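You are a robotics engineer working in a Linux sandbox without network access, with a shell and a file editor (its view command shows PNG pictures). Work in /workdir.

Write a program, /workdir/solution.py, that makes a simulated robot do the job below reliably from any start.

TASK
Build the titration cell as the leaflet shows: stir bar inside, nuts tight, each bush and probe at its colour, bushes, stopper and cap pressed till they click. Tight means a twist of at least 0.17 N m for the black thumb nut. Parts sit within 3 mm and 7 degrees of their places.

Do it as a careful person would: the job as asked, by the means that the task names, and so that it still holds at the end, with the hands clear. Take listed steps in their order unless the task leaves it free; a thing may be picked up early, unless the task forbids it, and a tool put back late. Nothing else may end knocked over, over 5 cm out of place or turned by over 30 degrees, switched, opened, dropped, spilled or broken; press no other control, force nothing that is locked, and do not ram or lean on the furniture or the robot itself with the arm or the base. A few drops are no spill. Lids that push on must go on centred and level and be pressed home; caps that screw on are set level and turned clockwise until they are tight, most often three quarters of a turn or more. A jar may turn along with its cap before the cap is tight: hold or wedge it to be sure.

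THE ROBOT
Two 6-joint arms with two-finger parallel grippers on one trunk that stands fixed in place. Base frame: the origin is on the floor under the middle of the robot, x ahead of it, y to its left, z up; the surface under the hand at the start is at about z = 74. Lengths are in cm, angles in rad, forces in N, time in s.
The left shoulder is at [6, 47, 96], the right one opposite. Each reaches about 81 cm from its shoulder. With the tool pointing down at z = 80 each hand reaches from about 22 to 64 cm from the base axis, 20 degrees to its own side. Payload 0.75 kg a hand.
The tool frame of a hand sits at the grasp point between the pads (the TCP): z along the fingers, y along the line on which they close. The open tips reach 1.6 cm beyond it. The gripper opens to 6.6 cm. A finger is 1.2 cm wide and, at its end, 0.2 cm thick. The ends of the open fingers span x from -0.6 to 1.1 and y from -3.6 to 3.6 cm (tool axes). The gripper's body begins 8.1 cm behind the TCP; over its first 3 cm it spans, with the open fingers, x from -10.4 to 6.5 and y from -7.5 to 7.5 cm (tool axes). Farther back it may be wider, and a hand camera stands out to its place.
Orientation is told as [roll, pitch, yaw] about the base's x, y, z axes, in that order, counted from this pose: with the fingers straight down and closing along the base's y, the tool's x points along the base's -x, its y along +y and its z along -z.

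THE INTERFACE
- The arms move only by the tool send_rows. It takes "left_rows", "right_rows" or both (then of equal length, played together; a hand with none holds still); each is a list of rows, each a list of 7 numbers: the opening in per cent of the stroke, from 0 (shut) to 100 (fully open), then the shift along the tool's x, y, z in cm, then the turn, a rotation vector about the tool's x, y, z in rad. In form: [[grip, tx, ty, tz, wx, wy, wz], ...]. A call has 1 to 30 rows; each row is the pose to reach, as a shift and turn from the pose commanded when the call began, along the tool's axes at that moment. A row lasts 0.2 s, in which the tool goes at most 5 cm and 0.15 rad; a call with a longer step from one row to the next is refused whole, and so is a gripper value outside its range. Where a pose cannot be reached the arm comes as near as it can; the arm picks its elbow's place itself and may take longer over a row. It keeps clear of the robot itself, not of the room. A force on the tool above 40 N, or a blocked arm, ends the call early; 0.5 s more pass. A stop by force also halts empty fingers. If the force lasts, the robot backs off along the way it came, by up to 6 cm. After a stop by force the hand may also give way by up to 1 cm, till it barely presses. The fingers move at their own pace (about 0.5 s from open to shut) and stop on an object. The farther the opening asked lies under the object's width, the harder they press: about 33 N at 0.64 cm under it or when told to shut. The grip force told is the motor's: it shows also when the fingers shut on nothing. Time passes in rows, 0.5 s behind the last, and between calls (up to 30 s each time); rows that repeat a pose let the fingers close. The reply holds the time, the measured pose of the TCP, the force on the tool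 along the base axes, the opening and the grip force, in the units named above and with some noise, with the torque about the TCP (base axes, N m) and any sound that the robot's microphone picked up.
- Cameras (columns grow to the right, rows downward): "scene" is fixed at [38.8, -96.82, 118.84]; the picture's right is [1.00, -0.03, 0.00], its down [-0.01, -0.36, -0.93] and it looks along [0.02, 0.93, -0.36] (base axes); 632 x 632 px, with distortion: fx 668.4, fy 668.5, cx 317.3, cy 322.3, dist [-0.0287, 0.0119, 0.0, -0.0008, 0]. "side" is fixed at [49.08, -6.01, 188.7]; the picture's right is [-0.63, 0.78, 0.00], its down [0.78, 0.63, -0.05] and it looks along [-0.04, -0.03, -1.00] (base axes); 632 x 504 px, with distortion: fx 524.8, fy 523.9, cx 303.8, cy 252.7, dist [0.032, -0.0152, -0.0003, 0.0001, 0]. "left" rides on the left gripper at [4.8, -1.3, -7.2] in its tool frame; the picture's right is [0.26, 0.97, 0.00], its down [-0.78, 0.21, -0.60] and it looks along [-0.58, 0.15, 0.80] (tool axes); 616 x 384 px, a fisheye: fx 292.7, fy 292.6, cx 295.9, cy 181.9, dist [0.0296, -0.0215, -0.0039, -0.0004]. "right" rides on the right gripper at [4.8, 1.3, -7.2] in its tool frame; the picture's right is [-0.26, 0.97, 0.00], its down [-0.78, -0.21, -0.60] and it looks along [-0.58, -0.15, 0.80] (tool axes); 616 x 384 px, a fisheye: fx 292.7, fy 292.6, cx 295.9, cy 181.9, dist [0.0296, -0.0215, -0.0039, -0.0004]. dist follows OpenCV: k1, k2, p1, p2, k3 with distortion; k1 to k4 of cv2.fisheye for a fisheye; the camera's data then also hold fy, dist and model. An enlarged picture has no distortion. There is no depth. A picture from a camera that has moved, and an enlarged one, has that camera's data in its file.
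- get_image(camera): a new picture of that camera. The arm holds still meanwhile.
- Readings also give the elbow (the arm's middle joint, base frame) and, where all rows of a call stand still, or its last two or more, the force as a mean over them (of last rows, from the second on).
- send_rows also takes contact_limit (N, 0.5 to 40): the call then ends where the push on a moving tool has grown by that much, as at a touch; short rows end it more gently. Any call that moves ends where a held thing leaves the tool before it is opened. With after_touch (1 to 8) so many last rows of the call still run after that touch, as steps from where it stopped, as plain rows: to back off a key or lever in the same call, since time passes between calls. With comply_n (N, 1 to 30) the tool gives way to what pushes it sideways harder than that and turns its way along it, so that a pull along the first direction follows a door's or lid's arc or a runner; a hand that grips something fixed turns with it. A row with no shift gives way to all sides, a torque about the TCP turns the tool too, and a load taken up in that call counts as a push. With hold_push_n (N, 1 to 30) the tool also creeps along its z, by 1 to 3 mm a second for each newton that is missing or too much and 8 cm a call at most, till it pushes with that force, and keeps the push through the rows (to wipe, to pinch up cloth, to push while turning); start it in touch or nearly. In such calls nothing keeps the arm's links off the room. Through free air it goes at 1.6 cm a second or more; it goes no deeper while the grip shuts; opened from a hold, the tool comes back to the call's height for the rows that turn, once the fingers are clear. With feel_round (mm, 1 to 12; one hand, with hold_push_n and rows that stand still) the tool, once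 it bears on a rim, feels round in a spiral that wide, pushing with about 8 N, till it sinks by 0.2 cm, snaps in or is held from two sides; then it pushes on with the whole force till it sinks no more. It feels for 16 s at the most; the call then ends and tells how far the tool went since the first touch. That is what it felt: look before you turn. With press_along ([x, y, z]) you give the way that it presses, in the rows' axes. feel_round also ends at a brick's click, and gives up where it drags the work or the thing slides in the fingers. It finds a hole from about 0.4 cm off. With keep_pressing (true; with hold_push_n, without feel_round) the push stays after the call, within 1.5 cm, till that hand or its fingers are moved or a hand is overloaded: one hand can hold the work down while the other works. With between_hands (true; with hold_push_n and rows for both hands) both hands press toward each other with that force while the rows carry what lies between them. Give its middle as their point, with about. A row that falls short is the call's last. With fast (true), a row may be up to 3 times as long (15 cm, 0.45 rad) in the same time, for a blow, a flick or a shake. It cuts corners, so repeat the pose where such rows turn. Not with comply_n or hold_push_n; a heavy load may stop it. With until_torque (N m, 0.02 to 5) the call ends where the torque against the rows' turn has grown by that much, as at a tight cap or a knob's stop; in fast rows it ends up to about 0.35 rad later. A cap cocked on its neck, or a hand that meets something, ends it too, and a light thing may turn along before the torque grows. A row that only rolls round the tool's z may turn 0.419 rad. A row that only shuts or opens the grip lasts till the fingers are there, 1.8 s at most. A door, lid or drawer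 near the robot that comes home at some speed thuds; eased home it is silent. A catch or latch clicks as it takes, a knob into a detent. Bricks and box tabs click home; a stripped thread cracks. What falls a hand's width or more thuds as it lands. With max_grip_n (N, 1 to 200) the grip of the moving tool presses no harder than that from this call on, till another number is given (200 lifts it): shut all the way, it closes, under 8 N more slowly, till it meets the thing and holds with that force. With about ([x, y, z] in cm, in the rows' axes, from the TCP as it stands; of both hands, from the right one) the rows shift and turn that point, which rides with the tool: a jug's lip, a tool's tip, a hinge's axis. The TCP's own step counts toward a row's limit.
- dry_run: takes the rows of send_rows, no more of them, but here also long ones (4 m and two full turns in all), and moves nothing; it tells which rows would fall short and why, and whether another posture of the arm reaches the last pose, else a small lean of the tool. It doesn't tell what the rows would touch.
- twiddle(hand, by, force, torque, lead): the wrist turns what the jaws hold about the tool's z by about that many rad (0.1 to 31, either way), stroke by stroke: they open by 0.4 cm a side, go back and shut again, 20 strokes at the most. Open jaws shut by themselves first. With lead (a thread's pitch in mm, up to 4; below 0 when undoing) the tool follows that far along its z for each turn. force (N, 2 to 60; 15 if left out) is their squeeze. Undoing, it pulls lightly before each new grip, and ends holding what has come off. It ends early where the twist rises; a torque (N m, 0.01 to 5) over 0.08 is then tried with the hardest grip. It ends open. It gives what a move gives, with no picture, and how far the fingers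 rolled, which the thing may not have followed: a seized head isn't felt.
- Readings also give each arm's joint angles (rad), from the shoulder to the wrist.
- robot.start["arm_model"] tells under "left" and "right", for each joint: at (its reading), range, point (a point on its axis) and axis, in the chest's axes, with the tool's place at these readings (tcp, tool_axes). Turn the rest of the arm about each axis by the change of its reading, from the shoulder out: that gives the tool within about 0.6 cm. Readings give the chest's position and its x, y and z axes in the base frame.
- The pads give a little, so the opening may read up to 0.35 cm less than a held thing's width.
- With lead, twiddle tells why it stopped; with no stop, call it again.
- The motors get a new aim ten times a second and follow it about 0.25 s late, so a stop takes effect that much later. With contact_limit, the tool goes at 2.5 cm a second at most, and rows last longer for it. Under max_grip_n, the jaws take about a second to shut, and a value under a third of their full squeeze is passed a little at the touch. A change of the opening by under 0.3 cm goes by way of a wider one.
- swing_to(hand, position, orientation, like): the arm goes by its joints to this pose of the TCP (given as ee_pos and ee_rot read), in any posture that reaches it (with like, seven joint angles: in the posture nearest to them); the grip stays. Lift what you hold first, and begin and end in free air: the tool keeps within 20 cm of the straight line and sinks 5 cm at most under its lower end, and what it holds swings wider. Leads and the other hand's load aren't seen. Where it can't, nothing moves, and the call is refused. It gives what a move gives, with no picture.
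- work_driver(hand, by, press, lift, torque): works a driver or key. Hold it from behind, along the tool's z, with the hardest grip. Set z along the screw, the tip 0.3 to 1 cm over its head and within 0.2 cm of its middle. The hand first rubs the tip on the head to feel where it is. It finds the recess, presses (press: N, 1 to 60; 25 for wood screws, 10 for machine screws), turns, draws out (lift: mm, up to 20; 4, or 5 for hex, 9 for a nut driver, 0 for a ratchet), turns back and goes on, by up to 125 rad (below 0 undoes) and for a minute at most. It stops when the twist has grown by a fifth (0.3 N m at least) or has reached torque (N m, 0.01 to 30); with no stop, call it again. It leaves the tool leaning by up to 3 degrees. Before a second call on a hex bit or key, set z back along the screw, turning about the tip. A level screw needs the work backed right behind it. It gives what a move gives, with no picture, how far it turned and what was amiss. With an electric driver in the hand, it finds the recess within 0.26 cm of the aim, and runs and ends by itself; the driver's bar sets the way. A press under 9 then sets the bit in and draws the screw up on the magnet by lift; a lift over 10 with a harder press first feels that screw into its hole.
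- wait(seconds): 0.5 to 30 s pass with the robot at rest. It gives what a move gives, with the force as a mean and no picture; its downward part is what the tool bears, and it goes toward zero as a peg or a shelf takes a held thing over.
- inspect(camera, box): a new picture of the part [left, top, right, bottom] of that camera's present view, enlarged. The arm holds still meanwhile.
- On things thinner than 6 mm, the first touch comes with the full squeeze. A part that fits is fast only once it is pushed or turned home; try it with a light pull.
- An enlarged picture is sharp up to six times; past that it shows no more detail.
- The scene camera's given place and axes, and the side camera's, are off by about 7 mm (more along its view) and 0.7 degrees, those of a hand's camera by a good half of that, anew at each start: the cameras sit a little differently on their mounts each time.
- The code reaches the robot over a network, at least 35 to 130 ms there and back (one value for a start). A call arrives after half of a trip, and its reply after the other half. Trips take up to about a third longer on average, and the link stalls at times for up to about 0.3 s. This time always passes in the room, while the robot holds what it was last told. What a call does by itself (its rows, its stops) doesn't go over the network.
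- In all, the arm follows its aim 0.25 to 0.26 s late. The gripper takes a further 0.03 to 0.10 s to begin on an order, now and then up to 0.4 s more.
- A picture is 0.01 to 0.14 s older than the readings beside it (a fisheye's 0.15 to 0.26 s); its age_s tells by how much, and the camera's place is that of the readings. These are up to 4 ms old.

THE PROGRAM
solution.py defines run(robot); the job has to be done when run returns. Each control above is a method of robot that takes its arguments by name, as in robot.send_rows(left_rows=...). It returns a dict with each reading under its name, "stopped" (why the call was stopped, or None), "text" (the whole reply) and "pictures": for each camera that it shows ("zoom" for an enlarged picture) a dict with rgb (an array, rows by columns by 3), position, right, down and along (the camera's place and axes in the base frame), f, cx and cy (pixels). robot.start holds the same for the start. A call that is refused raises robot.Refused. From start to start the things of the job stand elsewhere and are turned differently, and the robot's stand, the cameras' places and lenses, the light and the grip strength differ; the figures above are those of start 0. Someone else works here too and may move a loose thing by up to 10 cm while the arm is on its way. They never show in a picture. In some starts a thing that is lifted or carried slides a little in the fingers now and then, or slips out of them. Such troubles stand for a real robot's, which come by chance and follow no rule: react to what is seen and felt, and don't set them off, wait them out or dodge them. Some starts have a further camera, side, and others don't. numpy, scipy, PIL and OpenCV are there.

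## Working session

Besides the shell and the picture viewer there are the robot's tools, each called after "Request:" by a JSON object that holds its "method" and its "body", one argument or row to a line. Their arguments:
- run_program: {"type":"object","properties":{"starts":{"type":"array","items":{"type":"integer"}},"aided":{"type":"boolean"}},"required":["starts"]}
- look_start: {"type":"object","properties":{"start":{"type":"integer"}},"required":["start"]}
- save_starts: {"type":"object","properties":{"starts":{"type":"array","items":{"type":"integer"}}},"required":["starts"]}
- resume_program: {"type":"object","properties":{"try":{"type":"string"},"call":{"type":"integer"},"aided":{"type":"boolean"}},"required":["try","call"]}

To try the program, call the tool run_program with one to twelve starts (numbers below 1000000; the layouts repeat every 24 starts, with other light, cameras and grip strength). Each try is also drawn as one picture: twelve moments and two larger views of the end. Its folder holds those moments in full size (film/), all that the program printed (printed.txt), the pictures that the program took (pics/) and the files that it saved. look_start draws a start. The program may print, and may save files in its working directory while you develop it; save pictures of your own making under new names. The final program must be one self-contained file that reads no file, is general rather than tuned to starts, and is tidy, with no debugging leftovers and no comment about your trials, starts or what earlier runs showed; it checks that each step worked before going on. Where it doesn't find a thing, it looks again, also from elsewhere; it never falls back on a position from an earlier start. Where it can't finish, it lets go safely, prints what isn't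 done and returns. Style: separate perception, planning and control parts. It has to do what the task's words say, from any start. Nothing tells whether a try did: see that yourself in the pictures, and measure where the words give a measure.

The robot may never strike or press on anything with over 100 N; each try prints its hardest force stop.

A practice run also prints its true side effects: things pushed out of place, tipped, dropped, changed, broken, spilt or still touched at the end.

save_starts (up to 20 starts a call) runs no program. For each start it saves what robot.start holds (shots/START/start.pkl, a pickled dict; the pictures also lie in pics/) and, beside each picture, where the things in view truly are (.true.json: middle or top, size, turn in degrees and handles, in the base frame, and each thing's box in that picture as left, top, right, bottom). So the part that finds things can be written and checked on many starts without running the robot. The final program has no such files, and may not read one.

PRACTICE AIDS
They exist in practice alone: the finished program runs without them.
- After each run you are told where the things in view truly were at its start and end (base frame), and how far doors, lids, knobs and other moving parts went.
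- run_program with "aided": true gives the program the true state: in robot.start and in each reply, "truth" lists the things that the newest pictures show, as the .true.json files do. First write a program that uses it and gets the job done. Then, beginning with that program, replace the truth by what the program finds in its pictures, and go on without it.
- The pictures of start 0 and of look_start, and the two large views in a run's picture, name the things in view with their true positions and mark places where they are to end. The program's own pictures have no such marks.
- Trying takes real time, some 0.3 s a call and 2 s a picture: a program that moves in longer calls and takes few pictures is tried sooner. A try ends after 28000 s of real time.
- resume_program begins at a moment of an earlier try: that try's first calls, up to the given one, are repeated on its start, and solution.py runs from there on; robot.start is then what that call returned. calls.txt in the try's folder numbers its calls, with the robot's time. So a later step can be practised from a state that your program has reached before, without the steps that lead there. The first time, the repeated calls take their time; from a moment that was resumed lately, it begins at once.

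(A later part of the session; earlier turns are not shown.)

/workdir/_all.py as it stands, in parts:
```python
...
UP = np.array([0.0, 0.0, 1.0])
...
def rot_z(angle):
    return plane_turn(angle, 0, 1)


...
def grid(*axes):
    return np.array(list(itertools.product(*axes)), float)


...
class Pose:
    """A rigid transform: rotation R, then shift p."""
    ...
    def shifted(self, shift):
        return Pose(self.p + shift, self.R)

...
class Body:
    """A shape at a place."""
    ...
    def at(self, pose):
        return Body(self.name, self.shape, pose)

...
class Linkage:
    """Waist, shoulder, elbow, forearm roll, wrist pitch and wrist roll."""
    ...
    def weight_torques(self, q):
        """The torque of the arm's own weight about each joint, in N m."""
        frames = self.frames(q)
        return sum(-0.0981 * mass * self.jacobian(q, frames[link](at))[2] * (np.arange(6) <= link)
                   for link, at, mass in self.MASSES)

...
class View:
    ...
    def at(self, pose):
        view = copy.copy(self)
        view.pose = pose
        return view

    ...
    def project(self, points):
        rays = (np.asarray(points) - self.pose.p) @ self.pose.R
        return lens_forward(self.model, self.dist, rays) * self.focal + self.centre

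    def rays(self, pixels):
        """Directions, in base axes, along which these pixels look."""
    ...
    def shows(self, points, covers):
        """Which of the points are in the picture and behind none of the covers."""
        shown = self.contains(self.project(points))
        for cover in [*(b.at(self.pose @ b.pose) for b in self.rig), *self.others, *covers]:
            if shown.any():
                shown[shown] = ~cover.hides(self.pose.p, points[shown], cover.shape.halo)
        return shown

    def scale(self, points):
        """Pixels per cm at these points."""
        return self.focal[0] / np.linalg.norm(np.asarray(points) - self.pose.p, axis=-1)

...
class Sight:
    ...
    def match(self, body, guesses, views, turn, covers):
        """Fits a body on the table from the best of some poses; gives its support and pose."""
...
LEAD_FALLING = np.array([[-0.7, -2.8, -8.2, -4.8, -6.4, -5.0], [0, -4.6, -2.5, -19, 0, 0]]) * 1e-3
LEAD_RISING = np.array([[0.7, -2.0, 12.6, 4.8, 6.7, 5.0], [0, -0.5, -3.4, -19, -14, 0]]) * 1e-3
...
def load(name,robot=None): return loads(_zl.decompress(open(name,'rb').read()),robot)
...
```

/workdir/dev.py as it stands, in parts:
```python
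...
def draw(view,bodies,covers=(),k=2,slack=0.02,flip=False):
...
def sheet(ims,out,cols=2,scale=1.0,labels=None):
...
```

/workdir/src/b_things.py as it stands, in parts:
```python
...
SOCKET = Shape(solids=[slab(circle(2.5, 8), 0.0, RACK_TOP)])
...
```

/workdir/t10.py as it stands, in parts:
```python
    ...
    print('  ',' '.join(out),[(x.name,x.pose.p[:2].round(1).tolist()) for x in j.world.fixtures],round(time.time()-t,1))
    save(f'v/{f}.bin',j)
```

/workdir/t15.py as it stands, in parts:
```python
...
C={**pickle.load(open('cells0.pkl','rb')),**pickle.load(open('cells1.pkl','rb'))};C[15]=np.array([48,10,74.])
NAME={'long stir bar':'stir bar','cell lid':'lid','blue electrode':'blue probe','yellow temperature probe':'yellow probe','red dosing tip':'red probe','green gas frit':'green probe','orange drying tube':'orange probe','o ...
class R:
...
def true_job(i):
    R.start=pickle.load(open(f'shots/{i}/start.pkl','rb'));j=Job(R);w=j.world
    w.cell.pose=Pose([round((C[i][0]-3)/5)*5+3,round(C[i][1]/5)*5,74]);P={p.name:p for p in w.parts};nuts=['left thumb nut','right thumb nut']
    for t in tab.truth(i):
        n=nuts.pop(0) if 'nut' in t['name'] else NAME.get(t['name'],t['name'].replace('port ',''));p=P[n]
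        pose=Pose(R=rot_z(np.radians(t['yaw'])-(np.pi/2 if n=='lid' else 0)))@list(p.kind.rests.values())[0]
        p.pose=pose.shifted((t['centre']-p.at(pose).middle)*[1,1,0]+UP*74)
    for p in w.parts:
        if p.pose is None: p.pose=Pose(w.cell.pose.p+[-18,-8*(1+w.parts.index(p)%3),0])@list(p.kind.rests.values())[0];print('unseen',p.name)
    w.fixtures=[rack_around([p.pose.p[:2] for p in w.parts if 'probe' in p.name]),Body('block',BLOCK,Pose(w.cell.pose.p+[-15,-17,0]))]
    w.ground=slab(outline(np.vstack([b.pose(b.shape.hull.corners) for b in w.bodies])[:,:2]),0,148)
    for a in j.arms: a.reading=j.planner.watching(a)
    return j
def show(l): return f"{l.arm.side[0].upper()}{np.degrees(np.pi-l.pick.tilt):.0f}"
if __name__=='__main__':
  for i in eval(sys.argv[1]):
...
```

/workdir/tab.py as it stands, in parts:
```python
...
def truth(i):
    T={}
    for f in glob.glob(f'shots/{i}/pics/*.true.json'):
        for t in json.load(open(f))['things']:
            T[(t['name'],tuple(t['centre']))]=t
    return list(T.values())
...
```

View /workdir/start0/pics/000_side.png

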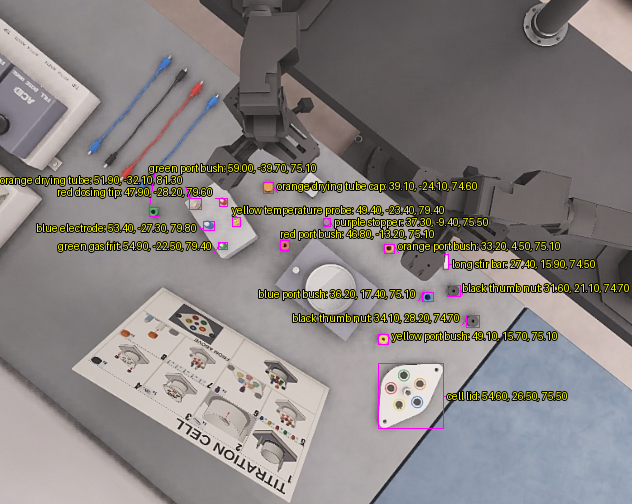

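View /workdir/start0/pics/000_scene.png

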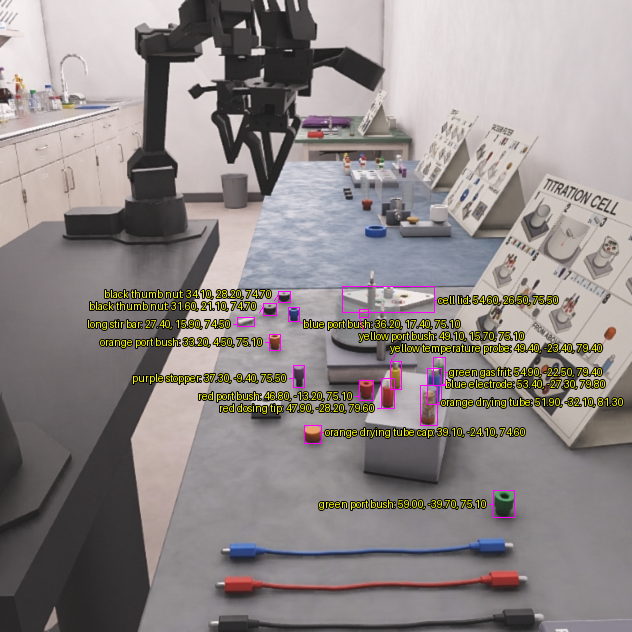

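```bash
cd /workdir; export OMP_NUM_THREADS=1; git add -A src *.py x >/dev/null 2>&1; git commit -qm "state at context 3" ; sed -i "s/np.radians(t\['yaw'\])-(np.pi\/2/np.radians(t['yaw'])+(np.pi\/2/" t15.py; (python3 t10.py 009_start0 009_start1 009_start2 009_start15 009_start18 009_start22 > a.log 2>&1 &); python3 t15.py 'range(24)'; cat a.log
```

```text
0 [48.  0.] sb:L20=2.2(4s) l:L28=-0.1 ltn:L35=-0.2 rtn:L42=0.2 ob:L20=-0.2 bb:L42=0.3 gb:R28=0.4 yb:L28=-0.2 rb:R28=0.2 s:L35=-0.1 op:R35=-0.1 bp:R35=-0.2 gp:R28=-0.4 yp:R28=-0.4 rp:R28=-0.3 c:R42=-0.2 6
1 [58. -5.] sb:NONE(2s) l:L48=1.2 ltn:L42=0.1 rtn:L20+R28=-0.7 ob:L48=0.8 bb:L20+R42=0.3 gb:R42=0.2 yb:R28=0.2 rb:R20=0.1 s:R35=0.1 op:R42=-0.2 bp:R42=0.1 gp:R35=-0.3 yp:R35=-0.2 rp:R28=-0.4 c:R42=-0.1 3
2 [53. -5.] sb:R28=2.9 l:L28+L42=1.6 ltn:L42=-0.1 rtn:R28=-0.4 ob:R28=-0.3 bb:L20+R28=-0.5 gb:R20=-0.1 yb:R42=-0.0 rb:R20=-0.1 s:R28=-0.3 op:R35=-0.3 bp:R35=-0.3 gp:R28=-0.4 yp:R28=-0.4 rp:R28=-0.4 c:R42=-0.1 4
3 [48. -5.] sb:L28=3.9 l:L28+L35=-0.0 ltn:L35=0.2 rtn:L48=2.0 ob:L28=-0.0 bb:L42=1.3 gb:R20=-0.2 yb:L42=0.5 rb:R35=1.1 s:R20=-0.3 op:R28=-0.4 bp:R28=-0.4 gp:R28=-0.4 yp:R28=-0.4 rp:R28=-0.4 c:R42=-0.2 5
4 [53. -5.] sb:L10=4.6 l:L42=0.2 ltn:L42=-0.2 rtn:R28=-0.4 ob:R28=-0.2 bb:L20+R28=-0.4 gb:R20=-0.0 yb:L48=1.9 rb:R20=-0.1 s:R42=-0.2 op:R35=-0.4 bp:R35=-0.4 gp:R28=-0.4 yp:R28=-0.4 rp:R28=-0.3 c:R42=-0.1 3
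5 [58.  0.] sb:NONE l:L48=1.4 ltn:L42=-0.2 rtn:R35=-0.3 ob:L35=0.4 bb:NONE(11s) gb:R48=0.4 yb:L48=2.6 rb:R28=-0.1 s:L42=-0.0 op:R54=0.8 bp:R54=1.0 gp:R42=0.1 yp:R42=0.2 rp:R35=-0.2 c:R48=1.0 14
6 [ 48. -10.] sb:R10=1.2 l:L42=0.3 ltn:L28=0.3 rtn:R28=-0.3 ob:R28=-0.1 bb:L20+R28=-0.6 gb:R20=-0.0 yb:R28=-0.2 rb:R20=0.0 s:R10=-0.1 op:R28=-0.4 bp:R28=-0.4 gp:R28=-0.4 yp:R28=-0.4 rp:R28=-0.3 c:R42=-0.2 3
7 [48.  0.] sb:L20=1.7(3s) l:L28=-0.4 ltn:L20=-0.2 rtn:R28=-0.4 ob:L20=-0.2 bb:L42=0.3 gb:R42=0.2 yb:L28=0.1 rb:R20=-0.1 s:L28=0.1 op:R35=-0.2 bp:R35=-0.3 gp:R28=-0.0 yp:R28=-0.4 rp:R28=-0.4 c:R35=-0.2 4
8 [ 48. -10.] sb:R10=1.2 l:L48=0.4 ltn:L35=-0.0 rtn:R35=-0.3 ob:R20=-0.1 bb:R54=3.0 gb:R10=0.0 yb:R28=-0.0 rb:R20=0.0 s:R20=-0.2 op:R28=-0.4 bp:R28=-0.4 gp:R28=-0.4 yp:R20=-0.3 rp:R20=-0.3 c:R35=-0.3 3
9 [53.  0.] sb:R35=2.9(3s) l:L35=-0.1 ltn:L20=-0.2 rtn:L48=1.3 ob:L28=0.0 bb:L42=0.3 gb:R35=0.3 yb:R28=-0.2 rb:R28=-0.4 s:L35=-0.4 op:R42=0.0 bp:R42=-0.0 gp:R35=-0.1 yp:R35=-0.4 rp:R28=-0.4 c:R42=0.1 4
10 [ 48. -10.] sb:R10=1.4 l:L42=0.4 ltn:R42=0.4 rtn:R20=-0.3 ob:R28=-0.4 bb:L20+R28=-0.6 gb:R10=0.0 yb:R28=-0.2 rb:R28=0.6 s:R20=-0.2 op:R28=-0.4 bp:R28=-0.4 gp:R28=-0.4 yp:R28=-0.4 rp:R28=-0.3 c:R20=0.3 4
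11 [ 48. -10.] sb:R10=1.2 l:L20+L42=0.2 ltn:R35=-0.3 rtn:R28=-0.4 ob:R28=-0.2 bb:L42+R35=-0.1 gb:R10=0.0 yb:R28=-0.2 rb:R20=-0.1 s:R20=-0.2 op:R28=-0.4 bp:R28=-0.4 gp:R28=-0.4 yp:R20=-0.3 rp:R28=-0.3 c:R20=0.3 4
12 [53.  0.] sb:L0=3.0(3s) l:L35=-0.1 ltn:L42=-0.2 rtn:R35=0.5 ob:L28=0.1 bb:L42=0.5 gb:R35=0.3 yb:L42=0.9 rb:L35=0.0 s:R35=-0.2 op:R42=-0.1 bp:R42=-0.2 gp:R35=-0.1 yp:R35=-0.4 rp:R28=-0.4 c:R48=0.7 5
13 [48.  0.] sb:L20=2.2 l:L28=-0.4 ltn:L20=0.3 rtn:L42=-0.1 ob:L20=-0.2 bb:L42=0.2 gb:R42=0.2 yb:R28=-0.1 rb:R20=-0.1 s:L28=-0.1 op:R35=-0.2 bp:R35=-0.3 gp:R28=-0.4 yp:R28=-0.4 rp:R28=-0.4 c:R42=-0.2 3
14 [ 53. -10.] sb:R10=1.3 l:L28+L48=1.7 ltn:R35=-0.4 rtn:R28=-0.4 ob:R20=-0.1 bb:R48=1.6 gb:R35=-0.0 yb:R28=-0.2 rb:R20=-0.1 s:R35=-0.0 op:R28=-0.4 bp:R28=-0.4 gp:R28=-0.4 yp:R28=-0.4 rp:R28=-0.4 c:R35=-0.3 3
15 [48. 10.] sb:L10=1.1 l:L20=0.3 ltn:L0=0.4 rtn:L20=0.2 ob:L20=-0.1 bb:L35=0.5 gb:R48=1.1 yb:L10=-0.1 rb:R35=0.0 s:L28=-0.4 op:R54=1.0 bp:R54=1.3 gp:R48=0.6 yp:R42=-0.2 rp:R35=-0.1 c:R48=1.9 4
16 [ 53. -10.] sb:R20=1.4 l:L54=1.3 ltn:L42=0.3 rtn:R35=-0.4 ob:L48=2.2 bb:R42=0.3 gb:R20=-0.3 yb:L20+R28=-0.5 rb:R20=-0.1 s:R20=-0.3 op:R28=-0.4 bp:R28=-0.4 gp:R28=-0.4 yp:R28=-0.4 rp:R28=-0.3 c:R35=-0.2 2
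17 [48. -5.] sb:R20=2.2(2s) l:L20+L35=-0.0 ltn:R35=-0.3 rtn:L48=2.1 ob:R28=-0.3 bb:L42=1.0 gb:R20=-0.1 yb:R28=-0.1 rb:R20=-0.0 s:R42=-0.2 op:R28=-0.4 bp:R28=-0.4 gp:R28=-0.4 yp:R28=-0.4 rp:R28=-0.3 c:R42=-0.2 4
18 [ 43. -10.] sb:R10=1.9(3s) l:L35=0.1 ltn:R35=0.2 rtn:R20=-0.3 ob:L28=0.1 bb:L48=2.2 gb:R10=0.3 yb:L42=1.0 rb:R42=0.6 s:R10=0.1 op:R20=-0.3 bp:R28=-0.3 gp:R28=-0.4 yp:R20=-0.3 rp:R20=-0.3 c:R20=0.6 6
19 [ 48. -10.] sb:R10=0.9 l:L42=0.3 ltn:R28=-0.2 rtn:R20=-0.3 ob:R28=-0.4 bb:R42=0.3 gb:R20=-0.2 yb:R42=0.1 rb:R20=-0.0 s:R20=0.2 op:R28=-0.4 bp:R28=-0.4 gp:R28=-0.4 yp:R28=-0.4 rp:R28=-0.4 c:R20=-0.1 2
20 [53. -5.] sb:NONE(2s) l:L42=0.2 ltn:L42=-0.2 rtn:L20+R28=-0.7 ob:R35=-0.2 bb:R28=-0.2 gb:R20=0.0 yb:L48=2.4 rb:R20=-0.1 s:R42=0.1 op:R35=-0.3 bp:R35=-0.3 gp:R28=-0.4 yp:R28=-0.4 rp:R28=-0.4 c:R35=-0.2 3
21 [48.  0.] sb:L20=2.0(2s) l:L28=0.4 ltn:L35=-0.2 rtn:L42=0.0 ob:L20=-0.2 bb:L28=0.2 gb:R28=0.6 yb:L42=0.4 rb:L28=-0.2 s:L28=-0.2 op:R35=-0.2 bp:R35=-0.2 gp:R28=-0.4 yp:R28=-0.4 rp:R28=-0.4 c:R42=-0.1 3
22 [48.  0.] sb:L20=1.8 l:L28=-0.3 ltn:L10=-0.1 rtn:L42=0.2 ob:L20=-0.2 bb:R42=0.4 gb:R28=0.3 yb:L42=0.5 rb:R28=0.0 s:L28=-0.3 op:R35=-0.3 bp:R35=-0.3 gp:R28=-0.2 yp:R28=-0.4 rp:R28=-0.4 c:R42=-0.2 3
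23 [43.  0.] sb:L10=2.0 l:L10=0.7 ltn:L20=0.4 rtn:L42=-0.0 ob:R28=0.1 bb:L35=0.3 gb:R20=-0.1 yb:R28=-0.1 rb:R20=-0.2 s:L28=-0.2 op:R28=-0.4 bp:R28=-0.4 gp:R28=-0.4 yp:R28=-0.4 rp:R28=-0.3 c:R20=0.8 4bash: git: command not found
```

```bash
cd /workdir; sleep 45; cat a.log; mkdir -p bak; cp -r src bak/src_c4a; ps aux | grep t10 | head -3
```

```text
009_start0 cell [48.1   0.06 74.  ] -0.004 [8, 8] 7.9
   Pg(16.1,-3.8|0.79) lid(-0.0,0.0|0.74) nut(0.0,-0.1|0.95) nut(0.1,0.0|0.92) Bb(0.1,0.1|0.86) Bo(-0.0,0.1|0.77) Bg(-0.1,0.1|0.76) Br(0.1,0.1|0.90) By(0.1,0.0|0.88) stop(0.1,0.2|0.60) Pb(0.1,0.1|0.91) Py(-0.0,0.1|0.96) Pg(0.0,0.1|0.99) Pr(-0.0,0.1|0.79) orange probe MISSING 0.26881720430107525 cap(0.0,0.2|0.98) [('rack', [51.4, -25.3]), ('block', [33.0, -16.8])] 11.3
009_start1 cell [58.08 -4.86 74.  ] -0.0 [7, 8] 6.3
   lid(19.1,-20.8|0.71) lid(-0.1,0.2|0.86) nut(-0.0,0.2|0.96) nut(-0.1,0.2|0.88) Bb(-0.0,0.2|0.84) Bo(0.0,0.2|0.88) Bg(0.0,0.1|0.78) Br(0.0,0.2|0.86) By(0.0,0.2|0.90) stopper MISSING 0.5619596541786743 Pb(0.2,0.2|0.93) Py(0.1,0.2|0.86) Pg(0.0,0.2|0.92) Pr(0.1,0.2|0.64) Po(0.1,0.2|0.86) cap(0.1,0.2|0.77) [('rack', [64.0, -22.6]), ('block', [43.0, -21.6])] 10.7
009_start2 cell [53.12 -5.28 74.  ] -0.004 [8, 8] 8.9
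   lid(13.1,-3.2|0.79) lid(0.1,-0.3|0.84) nut(0.2,-0.1|0.94) nut(0.1,-0.1|0.91) Bb(0.2,-0.2|0.84) Bo(0.1,-0.1|0.89) Bg(0.0,-0.2|0.82) Br(0.1,-0.3|0.82) By(0.2,-0.2|0.89) stop(0.0,-0.3|0.75) Pb(0.2,-0.3|0.87) Py(0.1,-0.2|0.94) Pg(0.2,-0.2|0.94) Pr(0.1,-0.3|0.80) Po(-0.0,-0.2|0.83) cap(0.0,-0.3|0.91) [('rack', [61.1, -23.2]), ('block', [38.0, -22.2])] 10.4
009_start15 cell [48.06  9.62 74.  ] -0.01 [6, 9] 8.4
   Pg(10.1,16.8|0.80) lid(0.2,-0.5|0.78) nut(0.2,-0.2|0.88) nut(0.3,-0.1|0.85) Bb(0.3,-0.4|0.89) Bo(0.0,-0.2|0.79) Bg(-0.3,-0.4|0.78) Br(-0.0,-0.3|0.86) By(0.3,-0.2|0.88) stop(-0.1,-0.2|0.68) Pb(-0.0,-0.4|0.91) Py(-0.0,-0.4|0.93) Pg(0.0,-0.5|0.98) Pr(-0.1,-0.4|0.73) Po(-0.2,-0.5|0.80) cap(-0.3,-0.2|0.95) [('rack', [56.9, -8.5]), ('block', [32.8, -7.1])] 9.5
009_start18 cell [ 42.52 -10.08  74.  ] -0.006 [8, 8] 6.7
   bar(-0.4,-0.2|0.83) lid(-0.4,-0.1|0.87) nut(-0.4,0.0|0.93) nut(-0.3,0.0|0.87) Bb(-0.3,-0.0|0.84) Bo(-0.4,0.0|0.88) Bg(-0.7,-0.1|0.79) Br(-0.6,-0.1|0.85) By(-0.5,-0.1|0.90) stop(-0.6,-0.2|0.72) Pb(-0.6,-0.2|0.91) Py(-0.7,-0.1|0.91) Pg(-0.6,-0.1|0.87) Pr(-0.5,-0.0|0.75) Po(-0.6,-0.2|0.82) cap(-0.6,-0.1|0.90) [('rack', [47.5, -37.2]), ('block', [27.5, -27.1])] 8.2
009_start22 cell [47.77  0.05 74.  ] -0.002 [7, 8] 7.7
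   bar(-0.1,0.1|0.88) lid(-0.3,0.0|0.78) nut(-0.2,0.1|0.85) nut(-0.3,0.0|0.81) Bb(-0.3,0.1|0.89) Bo(-0.2,0.1|0.68) Bg(-0.2,0.1|0.80) Br(-0.3,0.1|0.91) By(-0.2,0.1|0.87) stop(-0.3,0.1|0.67) Pb(-0.2,0.1|0.97) Py(-0.2,0.1|0.94) Pg(-0.2,0.1|0.98) Pr(-0.3,0.1|0.75) Po(-0.2,0.1|0.87) cap(-0.3,0.0|0.94) [('rack', [52.8, -24.5]), ('block', [32.7, -17.0])] 10.1
agent     1768  0.0  0.0   4320  2668 ?        S    17:23   0:00 grep t10
```

```bash
cd /workdir; export OMP_NUM_THREADS=1; cat t11.py t14.py; cat > t16.py <<'E'
from dev import *
import tab
from t15 import NAME
# overlay of truth-placed part in best views
def crops(j,body,n=4,k=5,half=34):
    top=body.middle*[1,1,0]+UP*(body.top-0.5);cov=[b for b in j.world.bodies if b.name!=body.name]
    vs=[v for v in sorted(j.views,key=lambda v:-v.scale(top)) if v.shows(top[None],cov)[0]][:n];out=[]
    for v in vs:
        im=draw(v,[body],cov,k);c=((v.project(body.middle)+.5)*k).astype(int);im=np.pad(im,((400,400),(400,400),(0,0)))
        out.append(im[c[1]+400-half*k:c[1]+400+half*k,c[0]+400-half*k:c[0]+400+half*k][::-1,::-1])
    return out+[out[0]*0]*(n-len(out))
if __name__=='__main__':
  ims=[]
  for f,name in [a.split(':') for a in sys.argv[1:]]:
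    j=load(f'v/{f}.bin');p={p.name:p for p in j.world.parts}[name]
    t=[t for t in tab.truth(int(f.split('start')[1])) if NAME.get(t['name'],t['name'].replace('port ',''))==name][0]
    pose=Pose(R=rot_z(np.radians(t['yaw'])))@list(p.kind.rests.values())[0]
    pose=pose.shifted((t['centre']-p.at(pose).middle)*[1,1,0]+UP*74)
    cov=j.world.bodies+([Body('s',SOCKET,Pose(pose.p*[1,1,0]+UP*74))] if 'probe' in name else [])
    s,pose=j.sight.match(p,[pose],j.views,0.2 if name=='stir bar' else 0,cov)
    print(f,name,t['centre'],round(s,2),p.at(pose).middle,'found',None if p.pose is None else p.middle)
    ims+=crops(j,p.at(pose))
  sheet(ims,'v/a.png',4)
E
python3 t16.py "009_start0:stir bar" "009_start1:stopper" "009_start0:orange probe" "009_start1:red probe"
```

```text
from dev import *
j=load(f'v/{sys.argv[1]}.bin');c=j.sight.calibration
ims=[];L=[]
for k,v in enumerate(j.views):
    e=v.pose.twist_to(j.world.cell.pose@c.samples[v][0])[:3].round(2) if v in c.samples else None
    print(k,e,round(support([v.at(j.world.cell.pose@c.samples[v][0])],j.world.cell,[]),2) if v in c.samples else '',len(Edges(v,j.world.cell,[])))
    if k in map(int,sys.argv[2:]): ims.append(draw(v,j.world.bodies,j.world.bodies,k=1.3,flip=True));L.append(k)
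sheet(ims,'v/a.png',2,1,L)
from bundle import *
j,V=load('runs/011_start2/close.bin');P={p.name:p for p in j.world.parts};ims=[]
def go(n,make,par,yaw=1e-4,tilt=1e-4,**kw):
    vs=[v for m,v in V if m==n and v];b=Body(n,None,P[n].pose);b.shape=make(**par);print(n)
    for v in vs:
        t,_=best_move([v],[b],j.world.bodies,grid(span(0.5,0.05),span(0.5,0.05),[0],[0],[0],[0]),b.pose.p,0.05);v.pose=v.pose.shifted(-t[:3])
    bundle(make,par,[(b,spread((0.5,0.5,0.01),(tilt,tilt,yaw)),vs,spread(0.08,0.002))],j.world.bodies,**kw)
    ims.extend(draw(v,[b],j.world.bodies,k=1,flip=True)[::,60:556] for v in (vs[:1] if n!='lid' else [vs[2],vs[3]]))
H=HUE
def bush(r0,z0,r1,z1,rh): return stack((rod(r0,0,z0),H['yellow']),(rod(r1,z0,z1),H['yellow'])).paint(rh,z1,DARK)
go('yellow bush',bush,dict(r0=.76,z0=1,r1=.975,z1=2.2,rh=.33))
go('left thumb nut',lambda r0,z0,r1,z1,rh: stack((rod(r0,0,z0),DARK),(rod(r1,z0,z1),DARK)).paint(rh,z1,DARK),dict(r0=.72,z0=.3,r1=1.25,z1=1.5,rh=.3))
go('stopper',lambda r0,z0,r1,z1,c,c0: stack(([(r0-c0,0),(r0,c0),(r0,z0)],H['purple']),([(r1-c,z0),(r1,z0+c),(r1,z1-c),(r1-c,z1)],H['purple'])),dict(r0=.5,z0=1.2,r1=.8,z1=3,c=.1,c0=.08))
go('cap',lambda r,z,c: stack(([(r,0),(r,z-c),(r-c,z)],H['orange'])),dict(r=1.1,z=1.3,c=.08))
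go('stir bar',lambda r,l,c,d: stack(([(r-d,1.7-l),(r,1.7-l+c),(r,1.7+l-c),(r-d,1.7+l)],LIGHT)),dict(r=.47,l=1.7,c=.2,d=.15),yaw=0.1)
def probe(col,s):
    return lambda r,z,c,rp,zp,cp: stack(([(r-c,s),(r,s+c),(r,s+z-c),(r-c,s+z)],H[col]),([(rp,s+z),(rp,s+zp-cp),(rp-cp,s+zp)],EITHER))
for col,r,z,rp in(('yellow',.7,2.4,.3),('green',.7,2.4,.3),('blue',.75,3.2,.45)): go(col+' probe',probe(col,6.2),dict(r=r,z=z,c=.1,rp=rp,zp=z+1,cp=.08),tilt=0.02)
P['red probe'].pose=P['red probe'].pose.spun(np.radians(-122))
def red(r,z,rp,zp):
    s=Shape(0.15).prism(circle(r,6),5.8,5.8+z,H['red']);return s.lathe([(rp,5.8+z),(rp,5.8+zp-.08),(rp-.08,5.8+zp)],EITHER,ends=(False,True)).finished()
go('red probe',red,dict(r=.75,z=2.3,rp=.3,zp=3.4),yaw=0.5,tilt=0.02)
def tube(r0,z0,r1,z1,z2,r3,z3):
    s=stack((rod(r0,3.2,3.2+z0),H['orange']));s.lathe(rod(r1,3.2+z1,3.2+z2),H['orange'],ends=(False,True),solid=False);s.lathe(rod(r3,3.2+z0,3.2+z3),EITHER,ends=(False,True),solid=False);return s.finished()
go('orange probe',tube,dict(r0=.8,z0=.8,r1=.62,z1=1.0,z2=3.5,r3=.8,z3=4.2),tilt=0.02)
def lid(rs,rs2,rp,rp2,rb,rb2,ro,ri,B):
    s=Shape(0.1);s.prism(outline(np.vstack([circle(5.4,72),*(circle(1.3,24,at) for at in STUDS)])),0,1,LIGHT,top=LIGHT)
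    for at in STUDS: s.paint(rs,.9,DARK,at)
    for c,at in PORTS.items(): s.paint(ro,1,H[c],at).paint(ri,1,-H[c],at).paint(rp,.9,DARK,at)
    s.lathe(rod(B,1,3),EITHER,top=LIGHT,ends=(False,True)).paint(rb,2.9,DARK);return s.finished()
go('lid',lid,dict(rs=.37,rs2=0,rp=.8,rp2=0,rb=.52,rb2=0,ro=1.32,ri=1.02,B=.9),yaw=0.05)
sheet(ims,'v/a.png',4,0.8)
009_start0 stir bar [27.4, 15.9, 74.5] 0.66 [27.68 16.2  74.45] found [ 70.96 -26.31  74.45]
009_start1 stopper [39.8, -7.9, 75.5] 0.54 [39.9  -7.78 75.5 ] found None
009_start0 orange probe [51.9, -32.1, 81.3] 0.88 [ 51.86 -31.99  81.3 ] found None
009_start1 red probe [62.6, -26.1, 79.6] 0.56 [ 62.71 -25.85  79.6 ] found [ 62.68 -25.91  79.6 ]
```

View /workdir/v/a.png

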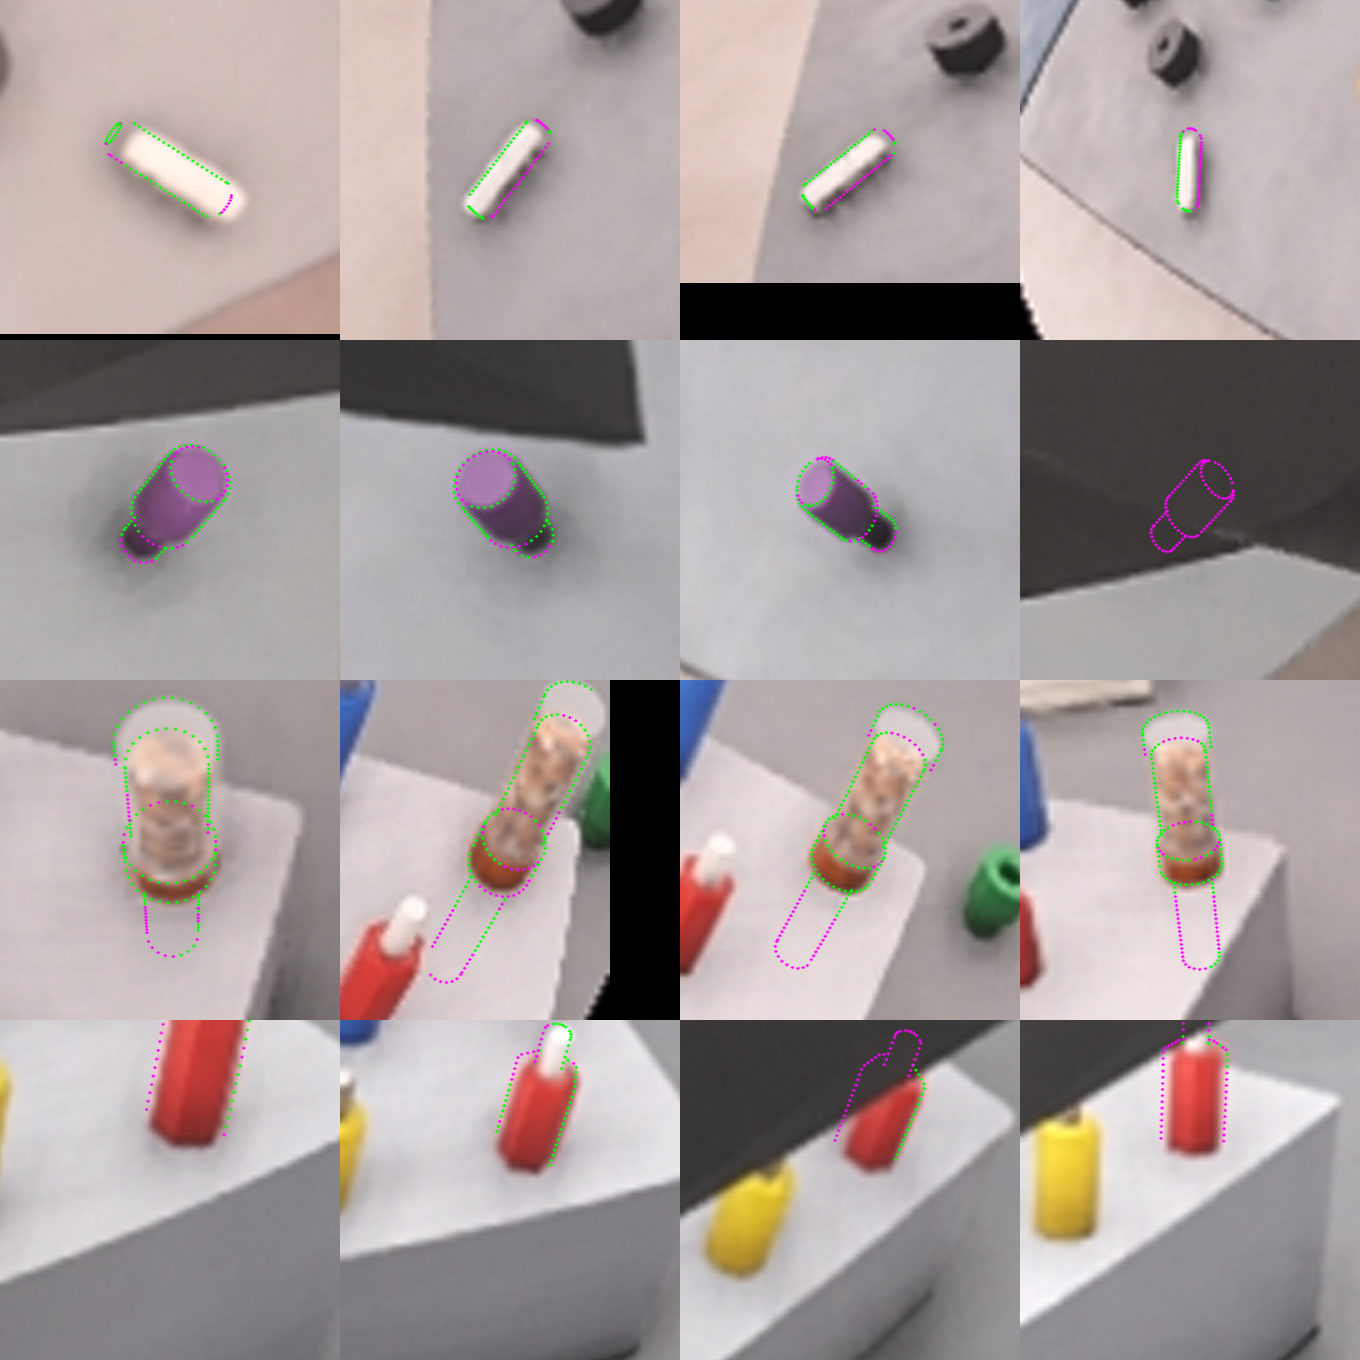

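```bash
cd /workdir; export OMP_NUM_THREADS=1; cat > t17.py <<'E'
from dev import *
j=load('v/009_start1.bin');ims=[]
for v in (j.views[6],j.views[15]):
    px=grid(range(0,616,2),range(0,384,2));pts=v.pose.p+v.rays(px)*25
    sh=v.shows(pts,[]);im=np.clip(v.rgb.astype(float)**0.7*255**0.3,0,255).astype(np.uint8)
    m=np.zeros((192,308),np.uint8);m[px[:,1].astype(int)//2,px[:,0].astype(int)//2]=sh
    m=cv2.resize(m,(616,384),interpolation=0);e=cv2.morphologyEx(m,cv2.MORPH_GRADIENT,np.ones((2,2)))>0
    im[e]=(255,0,0);ims.append(cv2.resize(im,None,fx=1.5,fy=1.5)[::-1,::-1])
sheet(ims,'v/a.png',1)
E
python3 t17.py
```

```text
(no output)
```

View /workdir/v/a.png

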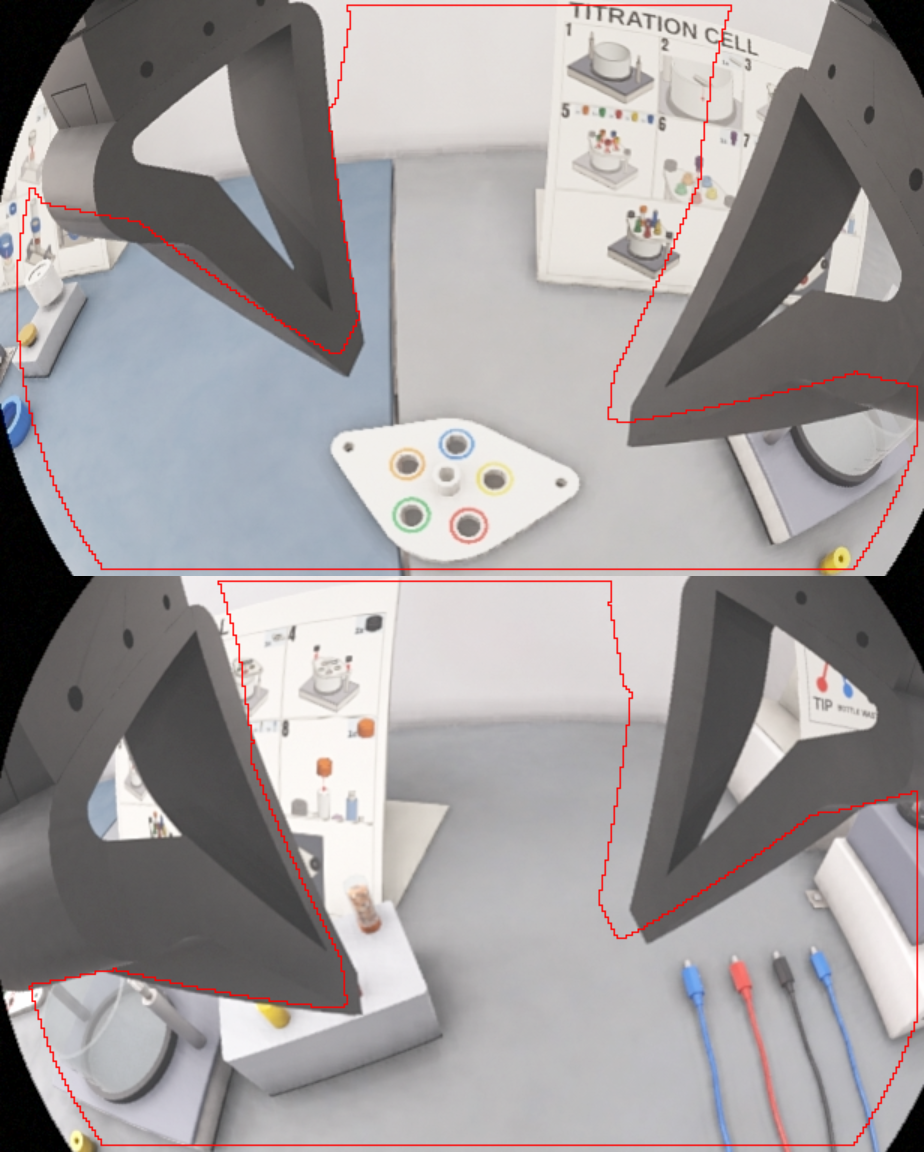

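```bash
cd /workdir; export OMP_NUM_THREADS=1; cat > t18.py <<'E'
from dev import *
def rows(run):
    log=pickle.load(open(f'runs/{run}/log.pkl','rb'));out=[]
    for e,n in zip(log,log[1:]):
        if e.get('name')!='send_rows' or not n.get('before') or e['r']['stopped']: continue
        for s in('left','right'):
            if f'{s}_rows' in e['kw']:
                a0,r0=e['before'][s][:2];a1,r1=n['before'][s][:2]
                out.append((s,a0,r0,a1,r1,len(e['kw'][f'{s}_rows'])))
    return out
L=Linkage(np.zeros(3))
for run in sys.argv[1:]:
  R=rows(run)
  for side in('left','right'):
    txt=[]
    for k in range(6):
        for d,M in((-1,LEAD_FALLING),(1,LEAD_RISING)):
            v=[(a1-r1-(M*np.array([np.ones(6),L.weight_torques(r1)])).sum(0))[k]*1e3 for s,a0,r0,a1,r1,n in R if s==side and d*(r1-r0)[k]>0.01]
            txt.append(f'{np.mean(v):5.1f}±{np.std(v):3.1f}({len(v):2d})' if v else ' '*13)
    print(run[-7:],side[0],' '.join(txt))
E
python3 t18.py 009_start0 009_start1 009_start2 009_start15 009_start18 009_start22 011_start2; python3 - <<'E'
import pickle
log=pickle.load(open('/workdir/runs/011_start2/log.pkl','rb'))
print(log[3]['name'],log[3]['r']['text']); print(log[3]['r'].keys())
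E
```

```text
_start0 l                                                                                       8.9±2.5( 2)  -9.6±3.7( 3)                               6.9±1.6( 2)  -7.2±3.8( 2)
_start0 r                                                          15.1±0.0( 1)                             -11.2±5.6( 3)                              10.7±5.3( 5)              
_start1 l                                                          18.1±9.0( 3)                11.5±0.0( 1)                             -13.9±5.6( 3)                -9.9±4.8( 2)
_start1 r                               7.6±0.0( 1)                             -12.7±0.0( 1)  38.2±0.0( 1)                 5.2±2.3( 3)                             -23.5±13.4( 2)
_start2 l                                                                                                    -7.3±0.0( 1)                -6.2±0.0( 1)   9.4±0.0( 1)              
_start2 r                                                           4.5±0.0( 1)                                                                                                  
start15 l                                                                                       8.6±0.0( 1)   4.8±0.0( 1)                              -1.0±0.0( 1) -10.4±1.0( 2)
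start15 r                                                                        -9.2±0.0( 1)  26.3±0.0( 1)                                                         -26.7±0.0( 1)
start18 l                                                                       -16.1±0.0( 1)  24.3±10.7( 2)                10.3±0.0( 1)  -6.9±0.0( 1)               -18.7±12.5( 3)
start18 r                                                                                                   -10.2±0.0( 1)                              10.2±0.0( 1)              
start22 l                                                          14.3±0.0( 1)               -11.3±10.9( 2)                                                          12.7±10.4( 2)
start22 r                                            -5.3±0.0( 1)  10.3±0.0( 1)                11.2±0.8( 2)  32.4±0.0( 1)                -7.7±1.1( 2) -30.2±0.0( 1)  -9.9±5.4( 2)
_start2 l                               0.1±2.2( 5)  -1.9±4.0( 6)   9.3±10.1( 3)  -1.3±5.5( 4) -18.1±0.0( 1)  71.3±92.4( 3)  -3.6±4.2( 6)  -2.5±7.1( 5) -52.2±84.0( 4)  12.1±0.0( 1)
_start2 r                               2.8±4.3(15)  -0.2±5.0(14)   4.1±12.6(13)  -3.4±4.0(11) -96.6±139.3( 7) -20.8±237.1( 8)   1.4±6.2(16)  -3.5±6.1(15)  21.3±237.5( 8)  84.0±133.7( 8)
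inspect 5.54 times; it has an f, cx and cy of its own
dict_keys(['stopped', 'text', '5.54 times; it has an f, cx and cy of its own'])
```

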